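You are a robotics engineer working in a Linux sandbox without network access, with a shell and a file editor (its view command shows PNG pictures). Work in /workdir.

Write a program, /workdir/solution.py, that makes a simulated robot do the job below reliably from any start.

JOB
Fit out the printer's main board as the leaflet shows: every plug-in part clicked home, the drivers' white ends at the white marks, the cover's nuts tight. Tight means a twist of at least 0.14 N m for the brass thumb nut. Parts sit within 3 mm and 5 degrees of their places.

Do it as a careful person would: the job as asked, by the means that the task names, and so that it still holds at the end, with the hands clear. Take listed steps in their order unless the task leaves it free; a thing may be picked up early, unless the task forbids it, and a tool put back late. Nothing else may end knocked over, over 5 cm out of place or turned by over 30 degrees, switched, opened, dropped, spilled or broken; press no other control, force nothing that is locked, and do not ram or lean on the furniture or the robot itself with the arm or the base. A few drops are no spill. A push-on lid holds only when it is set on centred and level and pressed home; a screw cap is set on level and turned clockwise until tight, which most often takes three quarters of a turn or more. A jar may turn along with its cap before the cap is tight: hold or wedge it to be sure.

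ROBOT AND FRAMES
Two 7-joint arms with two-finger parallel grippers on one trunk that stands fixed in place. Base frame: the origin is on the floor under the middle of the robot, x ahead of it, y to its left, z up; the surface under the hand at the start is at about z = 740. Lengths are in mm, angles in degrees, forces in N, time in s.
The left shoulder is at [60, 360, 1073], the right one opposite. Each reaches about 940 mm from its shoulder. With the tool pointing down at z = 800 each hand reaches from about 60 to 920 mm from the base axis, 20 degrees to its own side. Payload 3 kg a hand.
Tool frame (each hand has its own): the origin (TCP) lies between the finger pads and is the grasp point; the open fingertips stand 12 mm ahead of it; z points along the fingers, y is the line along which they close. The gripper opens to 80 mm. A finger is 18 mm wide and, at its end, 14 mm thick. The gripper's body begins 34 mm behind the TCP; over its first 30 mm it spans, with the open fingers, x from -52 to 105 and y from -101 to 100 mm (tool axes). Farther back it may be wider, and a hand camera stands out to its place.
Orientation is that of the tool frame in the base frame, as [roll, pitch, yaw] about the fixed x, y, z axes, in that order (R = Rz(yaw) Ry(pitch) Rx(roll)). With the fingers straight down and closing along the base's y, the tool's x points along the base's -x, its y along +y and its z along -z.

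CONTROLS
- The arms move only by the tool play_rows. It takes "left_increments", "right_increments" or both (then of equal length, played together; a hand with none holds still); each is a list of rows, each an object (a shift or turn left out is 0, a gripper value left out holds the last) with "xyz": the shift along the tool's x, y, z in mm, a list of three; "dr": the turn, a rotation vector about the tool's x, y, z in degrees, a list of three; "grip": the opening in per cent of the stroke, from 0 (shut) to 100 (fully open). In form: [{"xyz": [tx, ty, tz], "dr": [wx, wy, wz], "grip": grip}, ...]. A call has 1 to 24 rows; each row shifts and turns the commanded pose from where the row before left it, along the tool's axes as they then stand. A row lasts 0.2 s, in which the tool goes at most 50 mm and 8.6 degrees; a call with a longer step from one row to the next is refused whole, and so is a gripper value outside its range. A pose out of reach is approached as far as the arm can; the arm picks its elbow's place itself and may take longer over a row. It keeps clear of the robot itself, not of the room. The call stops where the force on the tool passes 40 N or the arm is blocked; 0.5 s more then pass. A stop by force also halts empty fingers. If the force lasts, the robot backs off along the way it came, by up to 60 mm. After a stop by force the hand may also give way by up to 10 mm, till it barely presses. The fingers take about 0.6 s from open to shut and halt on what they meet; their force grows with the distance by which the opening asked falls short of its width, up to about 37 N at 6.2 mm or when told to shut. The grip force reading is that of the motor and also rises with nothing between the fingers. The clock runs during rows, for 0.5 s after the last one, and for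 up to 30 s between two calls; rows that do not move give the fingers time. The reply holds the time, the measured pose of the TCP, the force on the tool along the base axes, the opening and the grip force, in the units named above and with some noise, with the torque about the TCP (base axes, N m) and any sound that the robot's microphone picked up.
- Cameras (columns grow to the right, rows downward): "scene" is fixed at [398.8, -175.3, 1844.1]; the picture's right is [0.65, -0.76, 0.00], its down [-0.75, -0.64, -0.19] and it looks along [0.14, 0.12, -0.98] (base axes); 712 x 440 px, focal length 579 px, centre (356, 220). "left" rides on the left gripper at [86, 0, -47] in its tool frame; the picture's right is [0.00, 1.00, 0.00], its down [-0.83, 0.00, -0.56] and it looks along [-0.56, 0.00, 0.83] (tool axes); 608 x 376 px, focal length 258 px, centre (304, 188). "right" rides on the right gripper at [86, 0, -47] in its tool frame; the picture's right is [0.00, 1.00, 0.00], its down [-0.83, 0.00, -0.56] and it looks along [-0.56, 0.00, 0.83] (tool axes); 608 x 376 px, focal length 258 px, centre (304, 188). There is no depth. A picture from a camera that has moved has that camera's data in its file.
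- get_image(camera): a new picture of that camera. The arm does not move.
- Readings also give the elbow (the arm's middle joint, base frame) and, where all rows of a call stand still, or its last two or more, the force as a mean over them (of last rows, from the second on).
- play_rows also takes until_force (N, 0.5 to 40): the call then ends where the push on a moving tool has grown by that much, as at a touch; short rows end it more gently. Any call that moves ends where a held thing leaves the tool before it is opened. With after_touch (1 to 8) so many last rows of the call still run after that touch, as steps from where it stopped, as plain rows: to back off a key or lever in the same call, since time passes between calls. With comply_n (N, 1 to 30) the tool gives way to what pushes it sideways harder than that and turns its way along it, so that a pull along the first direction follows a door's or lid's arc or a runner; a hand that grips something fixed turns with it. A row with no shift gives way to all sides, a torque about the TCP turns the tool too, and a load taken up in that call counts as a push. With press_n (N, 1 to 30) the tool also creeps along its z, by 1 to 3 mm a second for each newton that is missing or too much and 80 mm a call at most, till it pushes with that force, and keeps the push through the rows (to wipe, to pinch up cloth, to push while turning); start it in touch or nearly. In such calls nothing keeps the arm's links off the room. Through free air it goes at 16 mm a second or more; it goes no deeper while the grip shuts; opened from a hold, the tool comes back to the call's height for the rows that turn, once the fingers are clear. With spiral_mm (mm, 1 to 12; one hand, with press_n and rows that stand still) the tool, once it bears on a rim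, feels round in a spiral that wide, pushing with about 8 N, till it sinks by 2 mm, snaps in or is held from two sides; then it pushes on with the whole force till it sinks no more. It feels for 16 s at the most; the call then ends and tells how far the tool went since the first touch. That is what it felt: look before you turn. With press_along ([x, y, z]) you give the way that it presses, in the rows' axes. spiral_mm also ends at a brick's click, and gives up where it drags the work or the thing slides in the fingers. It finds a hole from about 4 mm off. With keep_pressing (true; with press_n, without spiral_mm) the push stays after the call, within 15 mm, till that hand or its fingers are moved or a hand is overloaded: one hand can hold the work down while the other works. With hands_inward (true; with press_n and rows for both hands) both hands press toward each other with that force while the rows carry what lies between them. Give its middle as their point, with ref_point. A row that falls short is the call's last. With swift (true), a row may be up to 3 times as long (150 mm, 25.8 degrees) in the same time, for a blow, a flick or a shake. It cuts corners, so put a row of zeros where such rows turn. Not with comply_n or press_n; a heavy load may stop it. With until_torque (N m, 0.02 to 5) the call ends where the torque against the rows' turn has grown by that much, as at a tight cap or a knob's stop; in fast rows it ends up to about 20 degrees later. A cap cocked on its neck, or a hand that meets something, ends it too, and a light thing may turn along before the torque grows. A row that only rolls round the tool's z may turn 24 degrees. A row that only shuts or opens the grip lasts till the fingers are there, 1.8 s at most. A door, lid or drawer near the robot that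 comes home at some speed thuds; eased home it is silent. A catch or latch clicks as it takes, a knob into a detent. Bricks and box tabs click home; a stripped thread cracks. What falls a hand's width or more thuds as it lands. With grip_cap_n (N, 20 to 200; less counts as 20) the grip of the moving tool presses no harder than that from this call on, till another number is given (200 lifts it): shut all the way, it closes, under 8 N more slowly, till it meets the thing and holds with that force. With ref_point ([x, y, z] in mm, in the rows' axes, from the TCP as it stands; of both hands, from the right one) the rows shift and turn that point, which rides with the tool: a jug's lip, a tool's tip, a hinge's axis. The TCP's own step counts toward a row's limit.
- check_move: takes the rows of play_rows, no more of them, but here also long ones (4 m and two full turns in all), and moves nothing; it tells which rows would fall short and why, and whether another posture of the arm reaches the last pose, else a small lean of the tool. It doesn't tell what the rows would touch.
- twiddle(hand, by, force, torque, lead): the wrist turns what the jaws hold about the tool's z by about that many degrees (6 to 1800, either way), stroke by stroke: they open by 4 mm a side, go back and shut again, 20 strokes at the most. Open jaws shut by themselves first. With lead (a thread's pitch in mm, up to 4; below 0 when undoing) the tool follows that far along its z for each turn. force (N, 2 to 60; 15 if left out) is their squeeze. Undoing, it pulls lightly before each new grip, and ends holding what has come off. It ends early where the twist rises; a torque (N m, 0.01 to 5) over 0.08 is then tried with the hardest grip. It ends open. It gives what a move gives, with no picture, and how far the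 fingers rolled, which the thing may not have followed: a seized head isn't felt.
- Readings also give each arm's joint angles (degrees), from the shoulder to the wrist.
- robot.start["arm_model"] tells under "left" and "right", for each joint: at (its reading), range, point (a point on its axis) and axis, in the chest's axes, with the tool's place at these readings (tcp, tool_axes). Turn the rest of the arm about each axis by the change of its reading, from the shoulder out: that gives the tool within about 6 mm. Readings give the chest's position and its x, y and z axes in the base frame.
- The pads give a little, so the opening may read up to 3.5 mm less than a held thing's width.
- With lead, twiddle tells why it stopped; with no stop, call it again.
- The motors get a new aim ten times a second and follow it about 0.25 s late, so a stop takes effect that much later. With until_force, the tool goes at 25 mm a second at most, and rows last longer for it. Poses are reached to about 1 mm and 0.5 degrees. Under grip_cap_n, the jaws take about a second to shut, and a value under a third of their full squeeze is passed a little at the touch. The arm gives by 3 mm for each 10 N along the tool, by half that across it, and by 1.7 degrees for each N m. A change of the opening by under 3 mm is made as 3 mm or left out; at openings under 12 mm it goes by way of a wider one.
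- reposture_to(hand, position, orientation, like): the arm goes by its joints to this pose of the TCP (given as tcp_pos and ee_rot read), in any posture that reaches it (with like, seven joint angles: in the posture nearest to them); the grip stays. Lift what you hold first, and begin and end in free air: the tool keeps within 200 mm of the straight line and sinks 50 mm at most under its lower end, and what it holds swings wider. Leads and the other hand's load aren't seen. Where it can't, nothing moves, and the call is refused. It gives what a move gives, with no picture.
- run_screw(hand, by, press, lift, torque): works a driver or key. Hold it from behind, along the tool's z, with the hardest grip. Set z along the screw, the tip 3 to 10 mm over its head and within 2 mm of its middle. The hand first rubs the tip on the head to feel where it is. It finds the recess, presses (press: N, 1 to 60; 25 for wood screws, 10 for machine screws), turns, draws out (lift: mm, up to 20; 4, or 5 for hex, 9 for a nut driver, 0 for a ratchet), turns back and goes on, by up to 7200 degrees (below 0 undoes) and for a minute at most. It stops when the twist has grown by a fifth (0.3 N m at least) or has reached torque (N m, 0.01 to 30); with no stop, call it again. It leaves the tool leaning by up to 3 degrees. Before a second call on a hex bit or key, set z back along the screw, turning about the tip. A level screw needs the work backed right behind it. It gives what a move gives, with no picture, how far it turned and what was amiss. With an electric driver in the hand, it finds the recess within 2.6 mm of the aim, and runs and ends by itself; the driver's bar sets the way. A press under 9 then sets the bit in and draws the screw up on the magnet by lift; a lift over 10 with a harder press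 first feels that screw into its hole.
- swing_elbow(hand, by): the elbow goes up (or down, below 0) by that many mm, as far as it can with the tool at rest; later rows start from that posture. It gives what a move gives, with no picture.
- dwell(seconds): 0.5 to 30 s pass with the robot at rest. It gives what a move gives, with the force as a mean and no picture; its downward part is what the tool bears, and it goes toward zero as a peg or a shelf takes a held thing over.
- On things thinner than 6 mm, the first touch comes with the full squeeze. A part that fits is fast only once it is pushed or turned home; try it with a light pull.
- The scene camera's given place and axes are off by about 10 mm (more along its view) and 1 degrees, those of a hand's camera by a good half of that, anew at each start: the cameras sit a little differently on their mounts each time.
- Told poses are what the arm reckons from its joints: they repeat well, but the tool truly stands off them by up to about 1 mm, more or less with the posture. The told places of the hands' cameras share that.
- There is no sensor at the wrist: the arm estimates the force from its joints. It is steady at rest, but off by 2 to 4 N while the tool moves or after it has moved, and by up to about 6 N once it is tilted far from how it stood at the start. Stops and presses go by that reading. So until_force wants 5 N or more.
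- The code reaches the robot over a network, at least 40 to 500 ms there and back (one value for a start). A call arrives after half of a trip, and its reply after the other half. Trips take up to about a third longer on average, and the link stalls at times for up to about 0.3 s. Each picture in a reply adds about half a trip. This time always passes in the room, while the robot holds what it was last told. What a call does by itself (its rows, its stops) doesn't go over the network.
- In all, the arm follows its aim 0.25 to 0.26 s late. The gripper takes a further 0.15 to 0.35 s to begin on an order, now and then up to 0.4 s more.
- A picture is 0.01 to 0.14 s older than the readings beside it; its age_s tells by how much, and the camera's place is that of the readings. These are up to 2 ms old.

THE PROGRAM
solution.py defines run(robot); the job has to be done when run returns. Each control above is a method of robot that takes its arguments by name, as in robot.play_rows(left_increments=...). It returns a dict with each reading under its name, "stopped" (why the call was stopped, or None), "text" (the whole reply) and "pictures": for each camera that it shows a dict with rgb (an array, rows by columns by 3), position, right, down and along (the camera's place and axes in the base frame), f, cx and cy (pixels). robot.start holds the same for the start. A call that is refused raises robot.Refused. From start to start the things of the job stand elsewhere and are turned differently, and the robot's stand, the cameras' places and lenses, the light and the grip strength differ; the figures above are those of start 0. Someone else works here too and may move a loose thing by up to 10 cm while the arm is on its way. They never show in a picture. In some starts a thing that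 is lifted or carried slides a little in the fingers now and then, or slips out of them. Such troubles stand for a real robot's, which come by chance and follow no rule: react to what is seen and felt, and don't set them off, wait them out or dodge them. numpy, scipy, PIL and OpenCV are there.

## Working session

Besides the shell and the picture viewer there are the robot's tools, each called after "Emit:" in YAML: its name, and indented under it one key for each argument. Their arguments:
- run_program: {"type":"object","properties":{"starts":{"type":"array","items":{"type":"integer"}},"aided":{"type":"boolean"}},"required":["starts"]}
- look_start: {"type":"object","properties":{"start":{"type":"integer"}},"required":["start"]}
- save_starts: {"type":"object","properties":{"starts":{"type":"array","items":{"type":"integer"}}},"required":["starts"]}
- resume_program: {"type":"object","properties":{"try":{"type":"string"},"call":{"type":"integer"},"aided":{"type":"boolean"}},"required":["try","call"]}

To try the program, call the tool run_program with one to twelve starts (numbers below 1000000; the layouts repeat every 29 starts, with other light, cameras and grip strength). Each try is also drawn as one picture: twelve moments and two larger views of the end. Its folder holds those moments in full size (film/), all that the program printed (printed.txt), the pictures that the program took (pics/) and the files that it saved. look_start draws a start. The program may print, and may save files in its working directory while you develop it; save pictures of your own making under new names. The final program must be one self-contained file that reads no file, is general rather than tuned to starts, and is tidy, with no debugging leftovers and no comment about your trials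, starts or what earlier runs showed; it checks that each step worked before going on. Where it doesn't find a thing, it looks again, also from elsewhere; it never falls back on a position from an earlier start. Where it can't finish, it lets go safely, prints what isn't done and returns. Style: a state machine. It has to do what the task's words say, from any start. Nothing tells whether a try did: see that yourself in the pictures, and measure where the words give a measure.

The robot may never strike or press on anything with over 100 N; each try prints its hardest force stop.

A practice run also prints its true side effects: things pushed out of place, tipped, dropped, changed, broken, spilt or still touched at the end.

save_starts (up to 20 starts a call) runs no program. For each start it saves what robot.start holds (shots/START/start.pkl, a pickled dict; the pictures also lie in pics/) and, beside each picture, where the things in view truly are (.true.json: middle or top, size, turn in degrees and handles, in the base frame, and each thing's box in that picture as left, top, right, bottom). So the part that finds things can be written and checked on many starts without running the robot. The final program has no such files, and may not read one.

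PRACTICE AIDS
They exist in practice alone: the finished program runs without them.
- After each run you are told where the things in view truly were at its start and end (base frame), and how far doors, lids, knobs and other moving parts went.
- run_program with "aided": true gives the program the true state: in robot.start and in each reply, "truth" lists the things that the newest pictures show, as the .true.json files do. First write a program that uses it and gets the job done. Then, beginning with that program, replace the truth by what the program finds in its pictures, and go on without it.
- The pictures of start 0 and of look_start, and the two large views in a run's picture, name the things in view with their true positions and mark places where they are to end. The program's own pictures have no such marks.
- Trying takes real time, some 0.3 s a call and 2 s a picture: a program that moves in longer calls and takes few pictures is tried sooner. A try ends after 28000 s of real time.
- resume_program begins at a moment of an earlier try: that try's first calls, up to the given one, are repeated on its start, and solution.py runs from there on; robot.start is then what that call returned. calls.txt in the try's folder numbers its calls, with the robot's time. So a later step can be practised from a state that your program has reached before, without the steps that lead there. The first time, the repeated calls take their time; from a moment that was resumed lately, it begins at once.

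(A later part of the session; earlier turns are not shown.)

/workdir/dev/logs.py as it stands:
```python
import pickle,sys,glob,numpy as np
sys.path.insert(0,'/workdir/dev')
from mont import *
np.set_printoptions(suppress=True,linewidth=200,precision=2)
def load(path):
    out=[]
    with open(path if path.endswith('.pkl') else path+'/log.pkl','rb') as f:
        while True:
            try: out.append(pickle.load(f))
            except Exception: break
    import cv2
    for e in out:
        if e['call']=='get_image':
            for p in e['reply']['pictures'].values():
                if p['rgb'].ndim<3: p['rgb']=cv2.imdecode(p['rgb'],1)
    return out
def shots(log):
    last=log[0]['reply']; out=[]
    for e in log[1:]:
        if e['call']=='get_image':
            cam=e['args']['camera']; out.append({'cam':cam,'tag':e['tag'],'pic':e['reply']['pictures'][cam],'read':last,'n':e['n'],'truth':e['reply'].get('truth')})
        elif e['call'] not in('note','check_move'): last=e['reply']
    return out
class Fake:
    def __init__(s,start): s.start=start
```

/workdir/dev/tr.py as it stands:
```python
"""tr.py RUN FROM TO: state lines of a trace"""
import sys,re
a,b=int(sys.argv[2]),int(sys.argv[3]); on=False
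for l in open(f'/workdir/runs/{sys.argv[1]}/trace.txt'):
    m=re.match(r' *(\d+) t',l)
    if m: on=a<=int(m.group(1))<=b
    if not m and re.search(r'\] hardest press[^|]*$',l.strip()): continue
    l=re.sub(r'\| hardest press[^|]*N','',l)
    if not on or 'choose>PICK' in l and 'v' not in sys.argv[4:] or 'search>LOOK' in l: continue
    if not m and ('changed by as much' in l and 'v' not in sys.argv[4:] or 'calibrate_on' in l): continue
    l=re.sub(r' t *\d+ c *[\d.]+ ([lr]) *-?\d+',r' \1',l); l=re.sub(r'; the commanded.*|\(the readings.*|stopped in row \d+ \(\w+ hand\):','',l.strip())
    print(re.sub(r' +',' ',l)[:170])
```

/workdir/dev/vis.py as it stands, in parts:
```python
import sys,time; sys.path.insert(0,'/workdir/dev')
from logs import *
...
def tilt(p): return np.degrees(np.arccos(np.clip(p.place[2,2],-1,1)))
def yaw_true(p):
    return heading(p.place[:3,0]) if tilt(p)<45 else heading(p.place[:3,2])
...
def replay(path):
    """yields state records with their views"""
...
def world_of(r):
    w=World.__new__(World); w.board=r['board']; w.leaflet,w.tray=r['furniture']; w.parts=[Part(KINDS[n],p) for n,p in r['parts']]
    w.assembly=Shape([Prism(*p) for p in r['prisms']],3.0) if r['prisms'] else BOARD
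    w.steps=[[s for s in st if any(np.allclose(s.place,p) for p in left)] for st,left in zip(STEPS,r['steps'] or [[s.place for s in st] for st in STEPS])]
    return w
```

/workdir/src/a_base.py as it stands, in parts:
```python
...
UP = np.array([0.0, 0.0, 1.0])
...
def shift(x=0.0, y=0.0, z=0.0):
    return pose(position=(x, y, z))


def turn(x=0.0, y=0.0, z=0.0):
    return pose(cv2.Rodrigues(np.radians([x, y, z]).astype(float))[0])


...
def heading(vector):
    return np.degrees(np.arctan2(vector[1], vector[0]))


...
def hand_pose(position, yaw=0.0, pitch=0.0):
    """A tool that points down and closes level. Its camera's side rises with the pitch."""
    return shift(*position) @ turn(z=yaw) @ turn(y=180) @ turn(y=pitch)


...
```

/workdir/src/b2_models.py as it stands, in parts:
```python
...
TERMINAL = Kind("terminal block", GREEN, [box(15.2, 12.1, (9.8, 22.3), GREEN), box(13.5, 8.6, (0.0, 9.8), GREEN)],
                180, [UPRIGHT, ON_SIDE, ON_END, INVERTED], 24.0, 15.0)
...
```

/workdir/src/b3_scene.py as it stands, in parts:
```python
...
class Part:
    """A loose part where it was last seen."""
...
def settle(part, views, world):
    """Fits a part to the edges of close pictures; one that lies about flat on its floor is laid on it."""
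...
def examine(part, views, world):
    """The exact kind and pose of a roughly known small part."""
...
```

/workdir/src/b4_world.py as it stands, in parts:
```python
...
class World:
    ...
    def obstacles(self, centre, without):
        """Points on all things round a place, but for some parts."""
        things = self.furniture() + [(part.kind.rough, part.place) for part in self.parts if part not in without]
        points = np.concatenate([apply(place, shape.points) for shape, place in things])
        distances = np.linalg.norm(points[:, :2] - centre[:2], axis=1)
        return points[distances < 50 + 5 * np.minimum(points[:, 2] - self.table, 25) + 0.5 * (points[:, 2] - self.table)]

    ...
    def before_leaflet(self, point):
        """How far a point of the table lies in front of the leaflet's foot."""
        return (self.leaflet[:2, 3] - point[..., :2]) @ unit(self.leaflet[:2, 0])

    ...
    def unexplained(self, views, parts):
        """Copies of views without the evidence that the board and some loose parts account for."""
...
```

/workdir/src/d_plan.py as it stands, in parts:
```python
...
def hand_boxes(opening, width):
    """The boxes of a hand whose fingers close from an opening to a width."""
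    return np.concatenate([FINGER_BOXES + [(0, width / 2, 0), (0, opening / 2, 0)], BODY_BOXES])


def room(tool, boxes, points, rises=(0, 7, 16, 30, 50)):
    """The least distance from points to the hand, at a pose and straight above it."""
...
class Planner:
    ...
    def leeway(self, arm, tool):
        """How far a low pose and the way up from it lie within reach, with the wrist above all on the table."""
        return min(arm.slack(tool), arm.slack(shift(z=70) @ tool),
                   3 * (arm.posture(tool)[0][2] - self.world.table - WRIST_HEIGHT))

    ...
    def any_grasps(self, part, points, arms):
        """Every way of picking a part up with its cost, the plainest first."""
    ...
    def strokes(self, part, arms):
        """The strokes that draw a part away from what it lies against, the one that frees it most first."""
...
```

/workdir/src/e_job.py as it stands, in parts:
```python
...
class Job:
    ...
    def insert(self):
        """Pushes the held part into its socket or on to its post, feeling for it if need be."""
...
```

View /workdir/tmp/a.png

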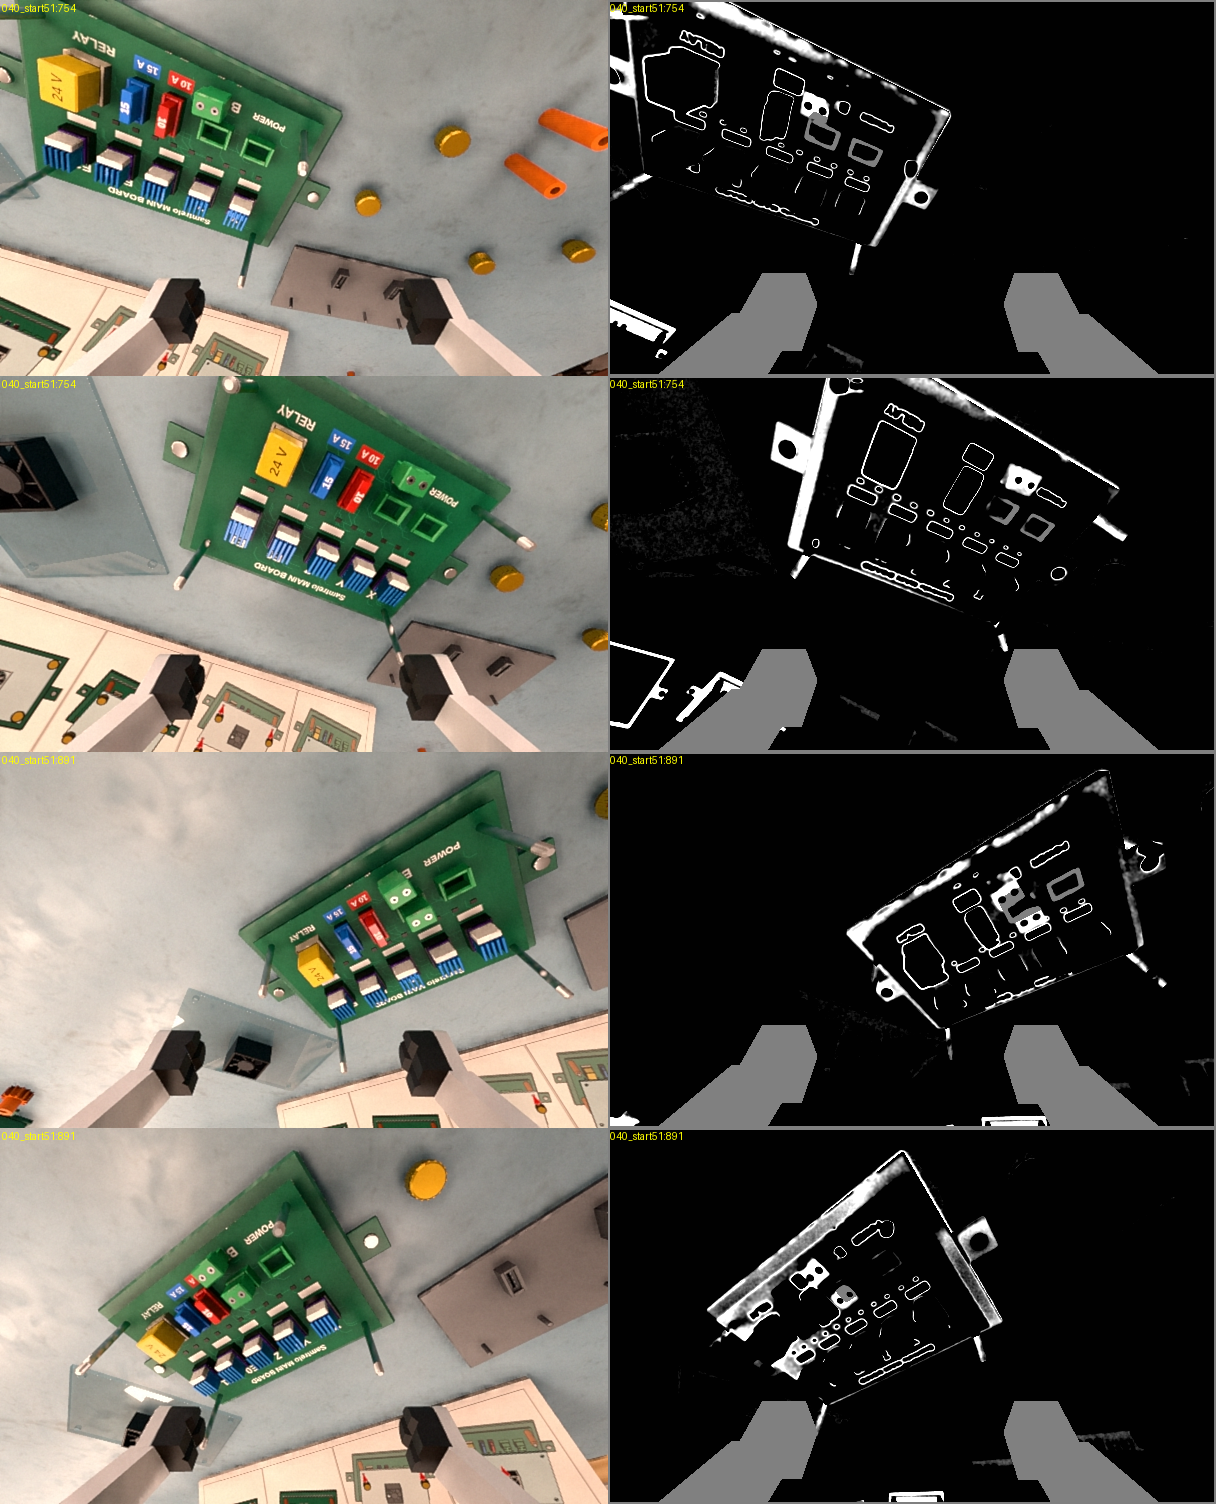

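```bash
cd /workdir; export OMP_NUM_THREADS=1 OPENBLAS_NUM_THREADS=1; cat > tmp/g2.py <<'E'
import sys; sys.path.insert(0,'/workdir/dev')
from vis import *
R=replay('runs/040_start51')
for n in (754,824,865,891,973,999,1013):
    i,r=[(i,r) for i,r in enumerate(R) if r['n']==int(n) and r['views']][0]
    w=world_of(r); vs=w.unexplained(r['views'],[])
    for c in ((581,-100,769),(602,-96,772)):
        p=examine(Part(TERMINAL,shift(*c)@shift(*-TERMINAL.middle)),vs,w)
        print(n,c,p and (p.centre,round(yaw_true(p)),round(tilt(p)),round(p.share,2),round(p.fit,2)))
    for c,y in (((581,-100,756.3),94),((602,-96,757),90)):
        p=settle(Part(TERMINAL,shift(*c)@turn(z=y)),vs,w); print('     true',p.centre,round(p.share,2),round(p.fit,2))
E
python tmp/g2.py; cat > tmp/g3.py <<'E'
import sys; sys.path.insert(0,'/workdir/dev')
from vis import *
R=replay('runs/040_start74')
for n in (1142,1242):
    i,r=[(i,r) for i,r in enumerate(R) if r['n']==int(n) and r['state']=='choose'][0]
    w=world_of(r); P=Planner(w,r['arms']); p=w.parts[0]
    print(p.centre,p.bottom,p.top,tilt(p),w.before_leaflet(p.centre),w.leaflet[:3,3],heading(w.leaflet[:3,0]),[a.shoulder for a in P.arms])
    pts=w.obstacles(p.centre,[p])
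    print(list(itertools.islice(P.any_grasps(p,pts,P.arms),2)))
    print(next(P.strokes(p,P.arms),None))
    for a in P.arms:
        for yaw in range(-180,180,30):
            print(a.side,yaw,[ (round(P.leeway(a,hand_pose(p.centre+UP*8,yaw,pi))),round(room(hand_pose(p.centre+UP*8,yaw,pi),hand_boxes(23,19),pts))) for pi in (-40,-27,-14,0,14,27,40,50)])
E
python tmp/g3.py
```

```text
754 (581, -100, 769) (array([ 584.4 , -102.55,  769.48]), -26, 154, np.float64(0.14), 0.41)
754 (602, -96, 772) (array([581.95, -99.8 , 772.56]), 106, 38, np.float64(0.15), 0.45)
     true [ 580.98 -100.57  771.64] 0.08 0.63
     true [600.62 -94.54 771.59] -0.7 0.36
824 (581, -100, 769) (array([ 581.82, -101.03,  772.14]), -25, 170, np.float64(0.1), 0.48)
824 (602, -96, 772) (array([ 579.45, -100.37,  777.59]), -175, 29, np.float64(0.05), 0.39)
     true [ 581.42 -100.85  771.58] 0.04 0.64
     true [602.76 -96.61 771.61] -0.71 0.36
865 (581, -100, 769) (array([583.89, -99.51, 770.61]), 32, 156, np.float64(0.12), 0.37)
865 (602, -96, 772) None
     true [ 581.18 -100.51  771.64] 0.05 0.62
     true [602.06 -95.91 773.7 ] -0.3 0.71
891 (581, -100, 769) (array([ 577.52, -101.38,  778.54]), -175, 32, np.float64(0.0), 0.42)
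891 (602, -96, 772) None
     true [ 581.4  -100.83  771.58] -0.05 0.64
     true [602.3  -96.55 771.65] -0.31 0.55
973 (581, -100, 769) (array([580.85, -96.6 , 768.16]), 88, 156, np.float64(0.22), 0.46)
973 (602, -96, 772) None
     true [ 580.99 -100.4   771.58] 0.1 0.61
     true [602.16 -95.48 771.64] -0.31 0.56
999 (581, -100, 769) (array([ 586.66, -106.22,  767.32]), -41, 140, np.float64(0.09), 0.4)
999 (602, -96, 772) None
     true [ 581.28 -100.98  771.62] -0.15 0.65
     true [602.38 -95.94 772.84] -0.37 0.66
1013 (581, -100, 769) (array([580.78, -96.6 , 766.43]), 79, 162, np.float64(0.2), 0.36)
1013 (602, -96, 772) None
     true [ 581.14 -100.26  771.62] 0.1 0.81
     true [602.35 -95.26 771.63] -0.31 0.54
[882.13 -44.9  746.04] 739.8385190432728 756.0385191170687 180.0 12.968996269228228 [ 895.1  -168.65  740.08] 0.0 [array([  59.8,  359.9, 1073.1]), array([  59.8, -360.1, 1073.1])]
[]
None
left -180 [(-267, 0), (-220, 0), (-174, 0), (-128, 0), (-89, 0), (-61, 0), (-45, 0), (-71, 0)]
left -150 [(-219, 0), (-187, 0), (-157, 0), (-128, 0), (-104, 0), (-88, 0), (-77, 0), (-73, 0)]
left -120 [(-153, 0), (-142, 0), (-133, 0), (-128, 0), (-127, 0), (-130, 0), (-136, 0), (-143, 0)]
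left -90 [(-90, 0), (-97, 0), (-109, 0), (-128, 0), (-151, 0), (-176, 0), (-203, 0), (-225, 0)]
left -60 [(-50, 0), (-66, 0), (-91, 0), (-128, 0), (-171, 0), (-214, 0), (-258, 0), (-290, 0)]
left -30 [(-91, 0), (-54, 0), (-84, 0), (-128, 0), (-179, 0), (-230, 0), (-281, 0), (-319, 0)]
left 0 [(-45, 2), (-61, 4), (-89, 0), (-128, 0), (-174, 0), (-220, 0), (-267, 0), (-302, 0)]
left 30 [(-77, 0), (-88, 0), (-104, 0), (-128, 0), (-157, 0), (-187, 0), (-219, 0), (-244, 0)]
left 60 [(-136, 0), (-130, 0), (-127, 0), (-128, 0), (-133, 0), (-142, 0), (-153, 0), (-164, 0)]
left 90 [(-203, 0), (-176, 0), (-151, 0), (-128, 0), (-109, 0), (-97, 0), (-90, 0), (-89, 0)]
left 120 [(-258, 0), (-214, 0), (-171, 0), (-128, 0), (-91, 0), (-86, 0), (-50, 0), (-44, 0)]
left 150 [(-281, 0), (-230, 0), (-179, 0), (-128, 0), (-84, 0), (-54, 0), (-91, 0), (-196, 0)]
right -180 [(-236, 0), (-188, 0), (-140, 0), (-92, 0), (-52, 0), (-24, 0), (-33, 0), (-46, 0)]
right -150 [(-244, 0), (-193, 0), (-143, 0), (-92, 0), (-49, 0), (-20, 0), (-75, 0), (-158, 0)]
right -120 [(-214, 0), (-173, 0), (-132, 0), (-92, 0), (-89, 0), (-67, 0), (-20, 0), (-25, 0)]
right -90 [(-157, 0), (-133, 0), (-112, 0), (-92, 0), (-77, 0), (-69, 0), (-65, 0), (-66, 0)]
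right -60 [(-90, 0), (-86, 0), (-87, 0), (-92, 0), (-102, 0), (-115, 0), (-130, 0), (-144, 0)]
right -30 [(-35, 0), (-46, 0), (-65, 0), (-92, 0), (-125, 0), (-159, 0), (-194, 0), (-221, 0)]
right 0 [(-33, 2), (-24, 4), (-52, 0), (-92, 0), (-140, 0), (-188, 0), (-236, 0), (-273, 0)]
right 30 [(-75, 0), (-20, 0), (-49, 0), (-92, 0), (-143, 0), (-193, 0), (-244, 0), (-282, 0)]
right 60 [(-20, 0), (-35, 0), (-58, 0), (-92, 0), (-132, 0), (-173, 0), (-214, 0), (-246, 0)]
right 90 [(-65, 0), (-69, 0), (-77, 0), (-92, 0), (-112, 0), (-133, 0), (-157, 0), (-176, 0)]
right 120 [(-130, 0), (-115, 0), (-102, 0), (-92, 0), (-87, 0), (-86, 0), (-90, 0), (-95, 0)]
right 150 [(-194, 0), (-159, 0), (-125, 0), (-92, 0), (-65, 0), (-46, 0), (-35, 0), (-30, 0)]
[883.8  -44.45 744.15] 737.9459709858245 754.1459710475611 180.0 11.29855609288495 [ 895.1  -168.65  740.08] 0.0 [array([  59.8,  359.9, 1073.1]), array([  59.8, -360.1, 1073.1])]
[]
None
left -180 [(-268, 0), (-222, 0), (-175, 0), (-129, 0), (-90, 0), (-63, 0), (-46, 0), (-77, 0)]
left -150 [(-221, 0), (-189, 0), (-158, 0), (-129, 0), (-105, 0), (-89, 0), (-79, 0), (-75, 0)]
left -120 [(-155, 0), (-143, 0), (-135, 0), (-129, 0), (-128, 0), (-131, 0), (-138, 0), (-145, 0)]
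left -90 [(-92, 0), (-99, 0), (-111, 0), (-129, 0), (-153, 0), (-178, 0), (-205, 0), (-226, 0)]
left -60 [(-52, 0), (-68, 0), (-93, 0), (-129, 0), (-172, 0), (-215, 0), (-259, 0), (-292, 0)]
left -30 [(-97, 0), (-56, 0), (-86, 0), (-129, 0), (-180, 0), (-231, 0), (-283, 0), (-321, 0)]
left 0 [(-46, 1), (-63, 1), (-90, 0), (-129, 0), (-175, 0), (-222, 0), (-268, 0), (-303, 0)]
left 30 [(-79, 0), (-89, 0), (-105, 0), (-129, 0), (-158, 0), (-189, 0), (-221, 0), (-245, 0)]
left 60 [(-138, 0), (-131, 0), (-128, 0), (-129, 0), (-135, 0), (-143, 0), (-155, 0), (-166, 0)]
left 90 [(-205, 0), (-178, 0), (-153, 0), (-129, 0), (-111, 0), (-99, 0), (-92, 0), (-90, 0)]
left 120 [(-259, 0), (-215, 0), (-172, 0), (-129, 0), (-93, 0), (-86, 0), (-52, 0), (-49, 0)]
left 150 [(-283, 0), (-231, 0), (-180, 0), (-129, 0), (-86, 0), (-56, 0), (-97, 0), (-201, 0)]
right -180 [(-238, 0), (-190, 0), (-142, 0), (-94, 0), (-54, 0), (-26, 0), (-42, 0), (-52, 0)]
right -150 [(-246, 0), (-195, 0), (-145, 0), (-94, 0), (-51, 0), (-22, 0), (-82, 0), (-162, 0)]
right -120 [(-216, 0), (-175, 0), (-134, 0), (-94, 0), (-89, 0), (-67, 0), (-22, 0), (-31, 0)]
right -90 [(-159, 0), (-135, 0), (-114, 0), (-94, 0), (-79, 0), (-71, 0), (-67, 0), (-68, 0)]
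right -60 [(-92, 0), (-88, 0), (-89, 0), (-94, 0), (-104, 0), (-117, 0), (-132, 0), (-146, 0)]
right -30 [(-37, 0), (-49, 0), (-67, 0), (-94, 0), (-127, 0), (-161, 0), (-196, 0), (-223, 0)]
right 0 [(-42, 1), (-26, 1), (-54, 0), (-94, 0), (-142, 0), (-190, 0), (-238, 0), (-275, 0)]
right 30 [(-82, 0), (-22, 0), (-51, 0), (-94, 0), (-145, 0), (-195, 0), (-246, 0), (-284, 0)]
right 60 [(-22, 0), (-37, 0), (-61, 0), (-94, 0), (-134, 0), (-175, 0), (-216, 0), (-248, 0)]
right 90 [(-67, 0), (-71, 0), (-79, 0), (-94, 0), (-114, 0), (-135, 0), (-159, 0), (-178, 0)]
right 120 [(-132, 0), (-117, 0), (-104, 0), (-94, 0), (-89, 0), (-88, 0), (-92, 0), (-97, 0)]
right 150 [(-196, 0), (-161, 0), (-127, 0), (-94, 0), (-67, 0), (-49, 0), (-37, 0), (-32, 0)]
```

```bash
cd /workdir; export OMP_NUM_THREADS=1 OPENBLAS_NUM_THREADS=1; python tmp/q9.py 040 | cut -c1-220; python dev/final.py 040 | cut -c1-250; cat dev/tlook.py; cat dev/cases.py
```

```text
040_start49 blue 1/6x1 1/5x187 | 593 r [-9. -6. 26.]  
040_start49 red  0/5x1 2/5x172 | 703 r [-13.  -6.  26.]  
040_start50 blue 4/5x1 3/5x73 | 268 l [-8.  3. 20.]  
040_start51 blue 0/5x1 1/5x121 | 607 r [-6. -2. 25.]  
040_start51 red  2/6x1 1/5x94 | 732 r [-9. -3. 25.]  
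040_start53 blue 2/5x1 3/5x8 0/5x115 | 380 l [-4.  2. 10.]  
040_start53 red  1/5x99 | 514 r [-8. -3. 24.]  
040_start54 blue 1/5x1 0/5x125 | 320 r [-11.  -5.  25.]  
040_start54 red  0/5x1 2/5x115 | 380 l [-11.   9.  24.]  
040_start55 blue 4/6x1 3/5x167 | 419 l [-8.  9. 22.]  
040_start55 red  1/5x1 2/5x160 | 460 r [-10.  -6.  24.]  
040_start56 blue 1/5x159 | 439 r [-4. -2. 24.]  
040_start56 red  2/5x1 1/5x129 | 581 r [-10.  -2.  22.]  
040_start74 blue 0/5x51 1/5x96 | 559 r [-12.  -6.  24.]  
040_start74 red  3/6x1 0/5x25 1/5x96 | 674 r [-11.  -5.  25.]  
040_start49 spacer sleeve (-50, -75, 20) 1498 [-0.  -0.2  0.3] 180 42.0 [756.0, 796.0]
040_start50 blue fuse (-28, -22, 9.5) 500 [-0.3  0.4 -0.4] 3 90.0 [756.0, 775.0]
040_start51 terminal block (-28, 24, 11.5) 1017 [ 0.1 -0.2  1.9] 0 -90.0 [757.0, 780.0]
040_start53 motor driver (20, 56, 11) 983 [0.1 1.1 0.5] 5 -90.0 [755.0, 779.0]
040_start53 spacer sleeve (50, -75, 20) 983 [0.1 0.1 0.5] 180 28.0 [756.0, 796.0]
040_start55 blue fuse (-28, -22, 9.5) 1247 [ 0.3 -0.4 -0.1] 3 -90.0 [756.0, 775.0]
040_start55 spacer sleeve (-50, -75, 20) 1247 [ 0.3 -0.4  0.4] 180 -74.0 [756.0, 796.0]
040_start56 yellow relay (-28, -50, 13) 1218 [-0.1 -0.1  0.4] 3 -90.0 [756.0, 782.0]
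040_start56 spacer sleeve (-50, -75, 20) 1218 [-0.1 -0.1  0.4] 180 -33.0 [756.0, 796.0]
040_start74 spacer sleeve (-50, 75, 20) 1242 [ 0.1 -0.8 -0. ] 180 72.0 [756.0, 796.0]
040_start74 spacer sleeve (-50, -75, 20) 1242 [ 0.1 -0.8 -0. ] 180 -13.0 [756.0, 796.0]
motor driver 40 tilt max 5.0 dz -0.0 0.5 dxy max 1.1
yellow relay 8 tilt max 3.0 dz -0.0 0.5 dxy max 0.8
blue fuse 8 tilt max 3.0 dz -0.5 -0.0 dxy max 0.8
red fuse 7 tilt max 2.0 dz -0.5 -0.0 dxy max 0.8
terminal block 13 tilt max 0.0 dz 0.5 1.9 dxy max 0.8
spacer sleeve 24 tilt max 180.0 dz -0.0 0.5 dxy max 1.4
fan cover 6 tilt max 0.0 dz -0.0 0.5 dxy max 1.3
brass thumb nut 9 tilt max 0.0 dz -0.0 0.5 dxy max 0.8
"""tlook.py PATTERN [hard|all|names...]: reruns the close looks offline"""
import sys; sys.path.insert(0,'/workdir/dev')
from cases import *
from multiprocessing import Pool
def err(p,truth):
    T=[t for t in truth if NAMES[t['name']] is p.kind]
    if not T: return 99,99,None
    t=min(T,key=lambda t:np.linalg.norm(t['centre']-bbox_centre(p))); a=abs(tilt(p)-t['tilt'])
    if p.kind is SLEEVE: a=min(a,abs(180-tilt(p)-t['tilt']))
    if p.kind.period and t['tilt']<20: a=max(a,abs(wrap((yaw_true(p)-t['yaw'])*360/p.kind.period))*p.kind.period/360)
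    return np.linalg.norm(t['centre']-bbox_centre(p)),a,t
def one(c):
    t0=time.process_time(); w=world_c(c); views=[unpack(d) for d in c['views']]; e=Part(KINDS[c['expected'][0]],c['expected'][1])
    w.take_in(views,e.centre); p=w.find_again(e,views); msg=[]; bad=False
    fitted=[apply(w.board@s.place,s.kind.middle) for st,l in zip(STEPS,w.steps) for s in st if not any(s is o for o in l)]
    T=[t for t in c['truth'] if not any(apart(t['centre'],f)<4 and abs(t['centre'][2]-f[2])<9 for f in fitted)]
    near=[t for t in T if apart(t['centre'],e.centre)<100 and all(v.clear[v.cells(np.array(t['centre']))] for v in views) and (t['name']!='fan cover' or e.kind is COVER)]
    for t in near:
        if not any(q.kind.colour==NAMES[t['name']].colour and apart(bbox_centre(q),t['centre'])<9 for q in w.parts): msg.append('MISSED %s %s t%d'%(t['name'],t['centre'],t['tilt'])); bad=True
    for q in w.parts:
        if q.score and not (q.kind is NUT and q.share>.55) and not any(apart(bbox_centre(q),t['centre'])<14 for t in T): msg.append('FALSE %s %s s%.2f'%(q.kind.name,q.centre.round(),q.share)); bad=True
    im=None
    if p:
        d,a,t=err(p,T); msg.insert(0,'%s d%.1f a%.0f t%s s%.2f f%.2f'%(p.kind.name,d,a,t and t['tilt'],p.share,p.fit)); bad|=d>2 or a>6
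        v=views[0]; px=v.pixels(p.centre).astype(int); h=110 if p.kind is COVER else 45
        im=overlay(v,[(p.kind.shape,p.place)],2,[px[0]-h,px[1]-h,px[0]+h,px[1]+h]).resize((180,180))
    return c['name'],bad,time.process_time()-t0,msg,im
def hard(c):
    e=c['expected'][1][:3,3]
    return c['after']=='search' or any(apart(t['centre'],e)<35 and (t['tilt']>5 and 'fuse' not in t['name'] and 'sleeve' not in t['name'] or t['foot_top_z'][0]>750) for t in c['truth'])
if __name__=='__main__':
    mode=sys.argv[2:]; C=[];seen=set()
    for c in load_cases(sys.argv[1]):
        if c['state']!='look' or len(c['views'])<2: continue
        if mode==['hard'] or mode==['easy']:
            key=(c['name'].split(':')[0],c['expected'][0],tuple(np.round(c['expected'][1][:2,3]/12)))
            if hard(c)!=(mode==['hard']) or key in seen: continue
            seen.add(key)
        elif c['name'] not in mode: continue
        C.append(c)
    with Pool(2) as P: res=P.map(one,C,1)
    B=[r for r in res if r[1] or mode[0] not in('hard','easy')]
    for n,bad,t,msg,im in B: print(n,'%.0fs'%t,'; '.join(msg)[:200])
    print(len(res),'cases',sum(r[1] for r in res),'bad; cpu mean %.1f max %.1f'%(np.mean([r[2] for r in res]),max(r[2] for r in res)))
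    pickle.dump([r[:4] for r in res],open('/workdir/tmp/tlook.pkl','wb'))
    B=[r for r in B if r[4]][:28]
    if B: mont([r[4] for r in B],7,'/workdir/tmp/a.png',[r[0] for r in B])
"""cases.py RUN...: collects the looks at parts that are not standing on the table"""
import sys,glob,pickle,os; sys.path.insert(0,'/workdir/dev')
from vis import *
def pack(v): return dict(png=cv2.imencode('.png',v.rgb.astype('uint8'))[1],tool=v.tool,gap=v.gap,mount=v.arm.mount,f=v.focal,c=v.centre)
def unpack(d):
    class A: pass
    a=A(); a.tool,a.gap,a.mount=d['tool'],d['gap'],d['mount']
    return View(a,dict(rgb=cv2.imdecode(d['png'],1),f=d['f'],cx=d['c'][0]+.5,cy=d['c'][1]+.5))
def load_cases(pat='*'):
    return [c for f in sorted(glob.glob(f'/workdir/cases/{pat}.pkl')) for c in pickle.load(open(f,'rb'))]
def world_c(c):
    w=world_of(c['r'])
    w.assembly=BOARD; left=w.steps; w.steps=STEPS
    for st,l in zip(STEPS,left):
        for s in st:
            if not any(s is o for o in l): w.add_fitted(s,s.place)
    return w
if __name__=='__main__':
    os.makedirs('/workdir/cases',exist_ok=True)
    for run in sys.argv[1:]:
        for d in sorted(glob.glob(f'/workdir/runs/{run}_start*')):
            R=replay(d); out=[]; seen=[]
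            for i,r in enumerate(R):
                if r['state'] not in('look','survey') or not r['views']: continue
                truth={(t['name'],tuple(t['centre'])):t for v in r['views'] for t in v.truth or [] if t['name'] in NAMES and 'centre' in t}
                out.append(dict(name=d.split('/')[-1]+':%d'%r['n'],state=r['state'],after=R[i-1]['state'],expected=r['part'] and (r['part'].kind.name,r['part'].place),
                    r={k:r[k] for k in('board','furniture','parts','steps')}|{'prisms':None},views=[pack(v) for v in r['views']],truth=list(truth.values())))
            pickle.dump(out,open('/workdir/cases/'+d.split('/')[-1]+'.pkl','wb'))
```

```bash
cd /workdir; export OMP_NUM_THREADS=1 OPENBLAS_NUM_THREADS=1; cat tmp/q9.py; python dev/final.py 038 | grep -v sleeve | cut -c1-200; python dev/final.py 031 | grep -v sleeve | cut -c1-200
```

```text
import sys,glob,pickle,numpy as np,itertools
np.set_printoptions(suppress=True,linewidth=200,precision=1)
for d in sorted(sum([glob.glob(f'/workdir/runs/{r}_start*') for r in sys.argv[1:]],[])):
    f=open(d+'/log.pkl','rb'); state=None; hist={}; info={}
    while True:
        try: e=pickle.load(f)
        except Exception: break
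        if e['call']=='start': continue
        if e['call']=='note':
            state=e['state']; cur=e; continue
        r=e['reply']
        if e['call']=='play_rows' and state=='insert' and 'fuse' in cur['load'][0] and 'press_n' in e['args']:
            s=cur['arm']; seat=(cur['board']@cur['place'])[:3,3]
            info.setdefault(cur['load'][0],[]).append((e['n'],s[0],np.array(r[s+'_wrist_force']).round(),'S' if 'spiral_mm' in e['args'] else '', 'stop' if r['stopped'] else ''))
        if e['call']=='get_image':
            for t in r.get('truth',[]):
                if 'fuse' in t['name'] and t['name'] in info and 760<t['centre'][2]<770: hist.setdefault(t['name'],[]).append((t['tilt'],t['centre'][2]))
    for k in hist: print(d.split('/')[-1],k[:4],' '.join(f'{a}/{b-760:.0f}x{len(list(g))}' for (a,b),g in itertools.groupby(hist[k]))[:70],'|',*info[k][-1])
038_start35 blue fuse (-28, -22, 9.5) 738 [ 0.2 -0.  -0.3] 3 90.0 [756.0, 775.0]
038_start43 blue fuse (-28, -22, 9.5) 573 [-0.5 -0.5  0.2] 3 -89.0 [756.0, 775.0]
038_start45 blue fuse (-28, -22, 9.5) 816 [-0.3  0.5 -0.2] 3 89.0 [756.0, 775.0]
038_start48 blue fuse (-28, -22, 9.5) 636 [-0.7 -0.   1. ] 5 90.0 [756.0, 776.0]
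038_start52 terminal block (-28, 24, 11.5) 881 [1.  0.1 1.7] 0 90.0 [756.0, 779.0]
038_start52 terminal block (-28, 52, 11.5) 881 [1.  0.1 1.7] 0 90.0 [756.0, 779.0]
motor driver 60 tilt max 1.0 dz -0.1 1.2 dxy max 1.6
yellow relay 12 tilt max 1.0 dz -0.1 1.2 dxy max 1.6
blue fuse 12 tilt max 5.0 dz -0.6 1.0 dxy max 1.6
red fuse 12 tilt max 2.0 dz -0.3 1.2 dxy max 1.6
terminal block 24 tilt max 0.0 dz 0.4 1.7 dxy max 1.6
fan cover 12 tilt max 0.0 dz -0.1 1.2 dxy max 1.7
brass thumb nut 14 tilt max 0.0 dz -0.1 1.2 dxy max 1.6
031_start21 blue fuse (-28, -22, 9.5) 602 [-0.7 -1.1  0.3] 3 90.0 [756.0, 775.0]
031_start23 motor driver (20, 56, 11) 640 [ 0.9 -0.5  1.5] 0 -90.0 [756.0, 778.0]
031_start23 motor driver (20, 28, 11) 640 [ 0.9 -0.5  1.5] 0 -90.0 [756.0, 778.0]
031_start23 motor driver (20, 0, 11) 640 [ 0.9 -0.5  1.5] 1 -91.0 [756.0, 778.0]
031_start23 motor driver (20, -56, 11) 640 [ 0.9 -0.5  1.5] 1 -90.0 [756.0, 778.0]
031_start23 motor driver (20, -28, 11) 640 [ 0.9 -0.5  1.5] 0 -90.0 [756.0, 778.0]
031_start23 yellow relay (-28, -50, 13) 640 [ 0.9 -0.5  1.5] 0 -90.0 [756.0, 782.0]
031_start23 blue fuse (-28, -22, 9.5) 640 [ 0.9 -0.5  2. ] 2 -90.0 [756.0, 776.0]
031_start24 blue fuse (-28, -22, 9.5) 665 [-0.3  0.4  1.5] 4 90.0 [757.0, 777.0]
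031_start24 red fuse (-28, -3, 9.5) 665 [-0.3  1.4  0.5] 4 -90.0 [756.0, 775.0]
031_start25 blue fuse (-28, -22, 9.5) 667 [ 0.2 -0.2  0.9] 4 -90.0 [756.0, 776.0]
031_start26 blue fuse (-28, -22, 9.5) 566 [-1.  -1.4 -0.2] 3 -90.0 [756.0, 775.0]
031_start26 red fuse (-28, -3, 9.5) 566 [-1.  -1.4 -0.2] 3 -90.0 [756.0, 775.0]
031_start27 blue fuse (-28, -22, 9.5) 586 [-0.  -0.1  0.7] 4 90.0 [756.0, 775.0]
031_start30 red fuse (-28, -3, 9.5) 784 [-1.  -0.4  0.1] 3 -89.0 [756.0, 776.0]
031_start31 red fuse (-28, -3, 9.5) 697 [-0.5 -0.1 -0.1] 3 90.0 [756.0, 775.0]
motor driver 60 tilt max 2.0 dz -0.5 1.5 dxy max 1.7
yellow relay 12 tilt max 2.0 dz -0.5 1.5 dxy max 1.7
blue fuse 12 tilt max 4.0 dz -1.0 2.0 dxy max 1.7
red fuse 11 tilt max 4.0 dz -1.0 0.7 dxy max 1.7
terminal block 22 tilt max 0.0 dz 0.0 1.1 dxy max 1.7
fan cover 11 tilt max 0.0 dz -0.5 0.6 dxy max 1.4
brass thumb nut 14 tilt max 0.0 dz -0.5 0.6 dxy max 1.7
```

```bash
cd /workdir; export OMP_NUM_THREADS=1 OPENBLAS_NUM_THREADS=1; cat > tmp/q10.py <<'E'
import sys,glob,pickle,numpy as np,itertools
d,name,x,y=sys.argv[1],sys.argv[2],float(sys.argv[3]),float(sys.argv[4])
f=open(f'/workdir/runs/{d}/log.pkl','rb'); last=None; B=None
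while True:
    try: e=pickle.load(f)
    except Exception: break
    if e['call']=='note':
        st=e['state']; B=e['board'] if e.get('board') is not None else B; continue
    if e['call']=='get_image' and B is not None:
        for t in e['reply'].get('truth',[]):
            if name in t['name'] and 'centre' in t and np.hypot(t['centre'][0]-B[0,3]-x,t['centre'][1]-B[1,3]-y)<6:
                k=(tuple(t['centre']),t['tilt'],t['yaw'],tuple(t['foot_top_z']))
                if k!=last: print(e['n'],st,k)
                last=k
E
python tmp/q10.py 040_start53 driver 20 56; python tmp/q10.py 040_start56 relay -28 -50
```

```text
76 aim ((651.0, -63.0, 789.0), 0, -90.0, (778.0, 800.0))
83 check ((650.0, -63.0, 767.0), 5, -90.0, (755.0, 779.0))
380 aim ((603.0, -221.0, 790.0), 3, -90.0, (777.0, 804.0))
388 check ((602.0, -220.0, 769.0), 3, -90.0, (756.0, 782.0))
```

```bash
cd /workdir; export OMP_NUM_THREADS=1 OPENBLAS_NUM_THREADS=1; python dev/tr.py 040_start53 55 90 | cut -c1-200; python dev/calls.py 040_start53 70 86 | cut -c1-260; python dev/tr.py 040_start56 360 392 | cut -c1-200; python dev/calls.py 040_start56 378 390 | cut -c1-260
```

```text
62 l choose>LOOK driver [428. 188. 754.] TO_SEAT o12 p-0 c1
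62 l look>CHOOSE driver [427.3 187.5 739.3] y-15 t0 s0.74 f0.69
66 l pick>AIM gap 17.9 held [-0.3 0.4 22.8] p-0.1 s1.00 f0.00
74 l aim>INSERT gap 17.9 held [ 1.5 0.2 22.2] p-6.2 s0.95 f0.79 seat [20. 56.] board [0.1 0.2 0. ]
80 play_rows {'press_n': 25.0} [649.8, -61.5, 777.8] heard: snap
79 l insert>CHECK off [-0. 1. 0.]
find_fitted d [-0. 0.1 -0. ] s0.76 f0.52
80 l check>CHOOSE
83 l choose>LOOK driver [430. 83. 754.] TO_SEAT o12 p-0 c2
83 l look>CHOOSE driver [430. 82.8 739.3] y-44 t0 s0.74 f0.68
87 l pick>AIM gap 17.9 held [-0.3 0.4 22.9] p-0.0 s1.00 f0.00
70 l 2 [ 0.5  0.1 -0.8]   t 154.7 [428.1, 187.5, 777.0] [-179.8, 0.1, 164.6] F [0.8, -0.4, -0.2] g 31.7  
71 l 2 [ 0.6 -0.2  0.1]   t 155.7 [427.1, 188.3, 777.0] [-179.8, 0.1, 164.6] F [0.2, -1.8, -0.2] g 31.7  
72 l 7 [ 0.   0.  14.6]  {'until_force': 10} t 157.7 [427.0, 187.4, 762.0] [-179.8, 0.1, 164.6] F [-0.8, -0.6, 1.3] g 31.7  
73 l 1 [0 0 0] [0] {'grip_cap_n': 200} t 158.9 [427.0, 187.4, 762.1] [-179.8, 0.1, 164.6] F [-0.8, -0.6, 1.4] g 17.9  
74 l 4 [ -0.   0. -45.]   t 160.3 [426.7, 187.6, 807.2] [-179.8, 0.1, 164.6] F [0.0, -0.2, -1.5] g 17.9  
-- aim
75 l 18 [-312.8    5.4    8.8]   t 164.6 [650.9, -62.8, 800.1] [179.7, 0.1, 90.0] F [-1.5, -0.5, 1.5] g 17.9  
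76 pic left
77 l 2 [ 0.8  0.2 11. ]  {'until_force': 8} t 166.2 [651.4, -62.3, 788.9] [179.9, 6.4, 90.0] F [-1.4, -0.6, 0.4] g 17.9  
78 l 2 [-0.1 -1.2  0.3]   t 167.2 [650.0, -62.5, 788.7] [179.9, 6.4, 90.0] F [0.1, 0.2, -0.4] g 17.9  
79 l 6 [ 1.4  0.  13.1]  {'until_force': 7} t 168.3 [649.7, -63.0, 785.6] [180.0, 6.3, 90.0] F [-0.8, 0.5, -1.3] g 17.9  stopped in row 3 (left hand): the force on the tool changed by as much as was asked; the commanded pose now lies on the row's line, as far 
-- insert
80 l 6 [0 0 0]  {'press_n': 25.0} t 170.1 [649.8, -61.5, 777.8] [179.7, 6.2, 90.0] F [-9.2, 9.8, 23.5] g 17.9  heard: snap
-- check
81 l 1 [0 0 0] [26] {'grip_cap_n': 200} t 172.2 [649.7, -61.4, 778.0] [179.8, 6.2, 90.0] F [-1.5, 1.2, 0.5] g 25.9  
82 l 3 [ -4.9   0.2 -44.7]   t 173.4 [649.9, -62.1, 811.0] [179.8, 6.2, 90.0] F [0.9, -0.5, -1.0] g 25.9  
83 pic left
-- choose
-- look
84 l 11 [209.4 -78.8 -48.7] [80]  t 177.6 [486.8, 109.6, 847.2] [180.0, 0.1, 143.1] F [2.0, -0.7, 1.0] g 80.0  
85 pic left
86 l 6 [  -0. -110.    0.] [80]  t 179.6 [420.4, 20.8, 847.5] [180.0, 0.0, 143.0] F [1.4, 0.7, -0.8] g 80.0  
363 r hand_over>AIM gap 20.4 held [ 0.2 -0. 29. ] p0.0 s1.00 f0.00
378 r aim>INSERT gap 20.4 held [ 0.2 -0. 29. ] p0.0 s0.98 f0.94 seat [-28. -50.] board [ 0. 0. -0.]
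385 play_rows {'press_n': 25.0} [601.8, -219.6, 784.6] heard: snap
384 r insert>CHECK off [ 0.1 -0.1 -0. ]
find_fitted d [-0. -0. -0.1] s0.92 f0.72
385 r check>CHOOSE
388 l choose>LOOK blue fuse [822. 75. 742.] ASIDE o12 p14 c15
391 l look>CHOOSE blue fuse [829.8 64.6 741.5] y126 t90 s0.91 f0.91
378 l 0   {'position': [619.9, 500.0, 953.2], 'orientation': [180.0, 0.0, 180.0], 'like': [-15.0, 15.0, 0.0, 120.0, 0.0, 45.0, -15.0]} t 749.8 [619.9, 500.2, 953.2] [-179.8, -0.1, -179.8] F [0.2, 0.2, -1.9] g 79.9  
-- aim
379 r 13 [ 197.9 -134.    21.4]   t 753.0 [602.6, -220.4, 806.0] [-179.9, 0.0, -90.3] F [0.7, -0.6, 1.3] g 20.4  
380 pic right
381 r 2 [-0.   0.  10.4]  {'until_force': 8} t 754.4 [603.0, -219.3, 795.8] [-179.9, 0.0, -90.3] F [-1.1, -0.6, 1.9] g 20.4  
382 r 2 [0.3 1.  0.1]   t 755.4 [602.4, -219.9, 795.6] [-179.9, 0.0, -90.3] F [-0.1, 0.1, 1.3] g 20.4  
383 r 2 [-0.2  0.6 -0. ]   t 756.4 [601.8, -219.4, 795.7] [-179.9, 0.0, -90.2] F [0.8, 0.2, 0.7] g 20.4  
384 r 6 [-0.   0.  13.5]  {'until_force': 7} t 757.8 [601.7, -219.8, 790.7] [-179.9, 0.0, -90.3] F [0.7, 0.7, 1.3] g 20.4  stopped in row 4 (right hand): the force on the tool changed by as much as was asked; the commanded pose now lies on the row's line, as f
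-- insert
385 r 6 [0 0 0]  {'press_n': 25.0} t 759.5 [601.8, -219.6, 784.6] [-179.9, -0.2, -90.3] F [-8.3, -1.6, 24.6] g 20.4  heard: snap
-- check
386 r 1 [0 0 0] [28] {'grip_cap_n': 200} t 761.9 [601.7, -219.6, 784.8] [-179.9, -0.1, -90.2] F [-0.7, 0.4, 2.0] g 28.1  
387 r 3 [  0.2  -0.1 -45. ]   t 763.0 [600.9, -220.4, 818.7] [-179.9, -0.1, -90.2] F [-0.3, 1.4, 0.4] g 28.1  
388 pic right
-- choose
389 r 16 [ 216.8  -95.1 -134.2] [80]  t 769.4 [520.0, -469.6, 953.7] [-179.9, 0.1, 179.9] F [-0.4, 0.4, 0.8] g 79.5  
390 r 0   {'by': 300} t 770.2 [520.1, -469.4, 953.5] [-179.9, 0.1, 180.0] F [-0.3, 0.4, 0.8] g 79.5  right hand out of reach, approached as far as the arm can: row 1
```

```bash
cd /workdir; cat dev/mkresume.py dev/resume.py dev/build.sh dev/devrun.py | cut -c1-260
```

```text
"""mkresume.py RUN_startN CALL [until=kind] [drops="{...}"] [seed=N]: builds a solution.py that goes on from a CHOOSE of that try"""
import sys,pickle,base64,subprocess; sys.path.insert(0,'/workdir/dev')
opt=dict(a.split('=',1) for a in sys.argv[3:]); log=[]
with open(f'/workdir/runs/{sys.argv[1]}/log.pkl','rb') as f:
    while True:
        try: log.append(pickle.load(f))
        except Exception: break
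first=log[0]['reply']; first={k:v for k,v in first.items() if k!='truth'}; first['pictures']={k:{a:b for a,b in p.items() if a!='rgb'} for k,p in first['pictures'].items()}
last=first
for e in log[1:]:
    if e.get('state')=='choose' and e['n']==int(sys.argv[2]): r=dict(e,reply={k:v for k,v in last.items() if k!='truth'},prisms=None); break
    if e['call'] not in('note','get_image'): last=e['reply']
subprocess.run(['/workdir/dev/build.sh','dev','dev/resume.py'])
with open('/workdir/solution.py','a') as f:
    f.write('\n_STATE = %r\n_UNTIL = %r\n'%(base64.b64encode(pickle.dumps((first,r))),opt.get('until')))
    if 'drops' in opt: f.write(open('/workdir/dev/drops.py').read()+'\n_DROP = %s\n_SEED = %s\n_MOST = 99\n_TOTAL = %s\n'%(opt['drops'],opt.get('seed',0),opt.get('total',99)))


# ======== development only: takes up the state that an earlier try had at a CHOOSE ========
def run(robot):
    import base64
    first, r = _pickle.loads(base64.b64decode(_STATE))
    now = robot.start
    class R:
        start = dict(now, arm_model=first['arm_model'], pictures={k: dict(p, rgb=np.zeros((2, 2, 3))) for k, p in first['pictures'].items()}, **{k: v for k, v in first.items() if k.startswith(('left_', 'right_', 'chest'))})
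        def __getattr__(s, k): return getattr(robot, k)
    spy = _Spy(R()); _trace(spy)
    job = Job(spy)
    kinds = {st[0].kind.name: st[0].kind for st in STEPS}
    for a, m, b in zip(job.arms, r['mounts'], r['boards']):
        a.reply.update(r['reply']); a.mount, a.board = m, b; a.aim = a.tool
    job.arm = job.arms[r['arm'] == 'right']
    w = job.world = World.__new__(World); w.board = r['board']; w.leaflet, w.tray = r['furniture']
    w.parts = [Part(kinds[k], p) for k, p in r['parts']]; w.assembly, w.steps = BOARD, STEPS
    for st, left in zip(STEPS, r['steps']):
        for s in st:
            if not any(np.allclose(s.place, p) for p in left): w.add_fitted(s, s.place)
    job.planner = Planner(w, job.arms); job.surveys = 1
    Job.calibrate = lambda self: State.CHOOSE
    if _UNTIL:
        choose = Job.choose
        Job.choose = lambda self: choose(self) if any(st and st[0].kind.name == _UNTIL for st in self.world.steps) else State.END
    job.run()
#!/bin/bash
# build.sh [dev [extra]]
cd /workdir
cat src/*.py > solution.py
if [ "$1" = dev ]; then cat dev/logwrap.py dev/devrun.py $2 >> solution.py; fi
python -m pyflakes solution.py 2>/dev/null || python -c "import ast;ast.parse(open('solution.py').read())"


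# ======== development only: trace of the states ========
np.set_printoptions(suppress=True, linewidth=200, precision=1)
def _pp(place):
    return '%s y%.0f t%.0f' % (place[:3, 3].round(1), heading(place[:3, 0]) if abs(place[2, 2]) > .7 else heading(place[:3, 2]), np.degrees(np.arccos(np.clip(place[2, 2], -1, 1))))
def _held(p):
    return '%s p%.1f' % (p.place[:3, 3].round(1), np.degrees(np.arctan2(p.place[0, 2], -p.place[2, 2])))
def _trace(robot):
    out = open('trace.txt', 'w')
    def say(*a): print(*a, file=out, flush=True)
    def wrap_state(name):
        f = getattr(Job, name)
        def g(self):
            robot.tag = name; n0 = robot.n; c0 = _time.process_time(); before = self.load
            robot.note(state=name, n=n0, arm=self.arm.side, mounts=[a.mount for a in self.arms], boards=[a.board for a in self.arms],
                       board=self.world and self.world.board, load=self.load and (self.load.kind.name, self.load.place),
                       part=self.part and (self.part.kind.name, self.part.place), place=self.place,
                       parts=self.world and [(p.kind.name, p.place) for p in self.world.parts],
                       prisms=self.world and [tuple(p) for p in self.world.assembly.prisms] if name in ('aim', 'check', 'look', 'survey', 'choose') else None,
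                       furniture=self.world and (self.world.leaflet, self.world.tray), steps=self.world and [[s.place for s in st] for st in self.world.steps])
            r = f(self); x = ''
            if name in ('calibrate', 'survey') and self.world: x = '%d parts %s' % (len(self.world.parts), [_pp(a.board) for a in self.arms])
            if name == 'choose' and self.plan and self.seats and self.plan.way is Way.DRAGGED: x = '%s %s DRAG %s' % (self.plan.part.kind.name, self.plan.part.centre.round(), self.plan.grasp.pull.round())
            elif name == 'choose' and self.plan and self.seats: x = '%s %s %s o%.0f p%.0f' % (self.plan.part.kind.name, self.plan.part.centre.round(), self.plan.way.name, self.plan.grasp.opening - self.plan.grasp.width, pitch_of(self.plan.grasp.tool)) + ' c%.0
            if name in ('look', 'check') and self.part: x = '%s %s s%.2f f%.2f' % (self.part.kind.name, _pp(self.part.place), self.part.share, self.part.fit)
            if name in ('pick', 'hand_over', 'aim') and self.load: x = 'gap %.1f held %s s%.2f f%.2f' % (self.arm.gap, _held(self.load), self.load.share, self.load.fit)
            if name == 'aim' and self.load: x += ' seat %s board %s' % (self.place[:2, 3], (self.world.board - self.arm.board)[:3, 3].round(2))
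            if name == 'screw': x = 'tight %s' % self.tight
            if name == 'insert' and self.load: x = 'off %s' % ((inverse(self.world.board) @ self.arm.tool @ self.load.place - self.place)[:3, 3].round(1))
            say('%4d t%4.0f c%4.1f %s%4.0f %s>%s %s' % (n0, self.arm.reply['t'], _time.process_time() - c0, self.arm.side[0], self.arm.joints[2], name, r.name, x))
            return r
        setattr(Job, name, g)
    for s in State:
        if s.name != 'END': wrap_state(s.name.lower())
    def wrap_fn(name, show):
        f = globals()[name]
        def g(*a, **k):
            r = f(*a, **k); say('        ', name, show(r, *a)); return r
        globals()[name] = g
    wrap_fn('find_offered', lambda r, p, *a: 'd %s rot %s s%.2f f%.2f' % ((r.centre - p.centre).round(1), rotation_vector(r.place @ inverse(p.place)).round(1), r.share, r.fit))
    wrap_fn('find_fitted', lambda r, k, p, *a: 'd %s s%.2f f%.2f' % ((r.place - p)[:3, 3].round(1), r.share, r.fit))
    wrap_fn('calibrate_on_board', lambda r, a, v, *b: '%d views fit %.2f' % (len(v), r[1]))
    def odd(name, k, r):
        text = [l for l in r['text'].split('\n') if not l.startswith(('left_', 'right_', 'chest', 't:')) and 'joints allow' not in l and 'so far' not in l and 'truth' not in l]
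        if text and name not in ('get_image', 'swing_elbow'):
            side = k.get('hand') or ('left' if 'left_increments' in k else 'right')
            say('        ', robot.n, name, {a: b for a, b in k.items() if a in ('by', 'torque', 'press_n', 'spiral_mm')}, r[side + '_tcp_pos'], ' | '.join(text)[:260])
    robot.hook = odd
def run(robot):
    t0 = _time.time()
    robot = _Spy(robot); _trace(robot)
    job = Job(robot); job.run()
    print('real %.0f cpu %.0f calls %d' % (_time.time() - t0, _time.process_time(), robot.n))
```

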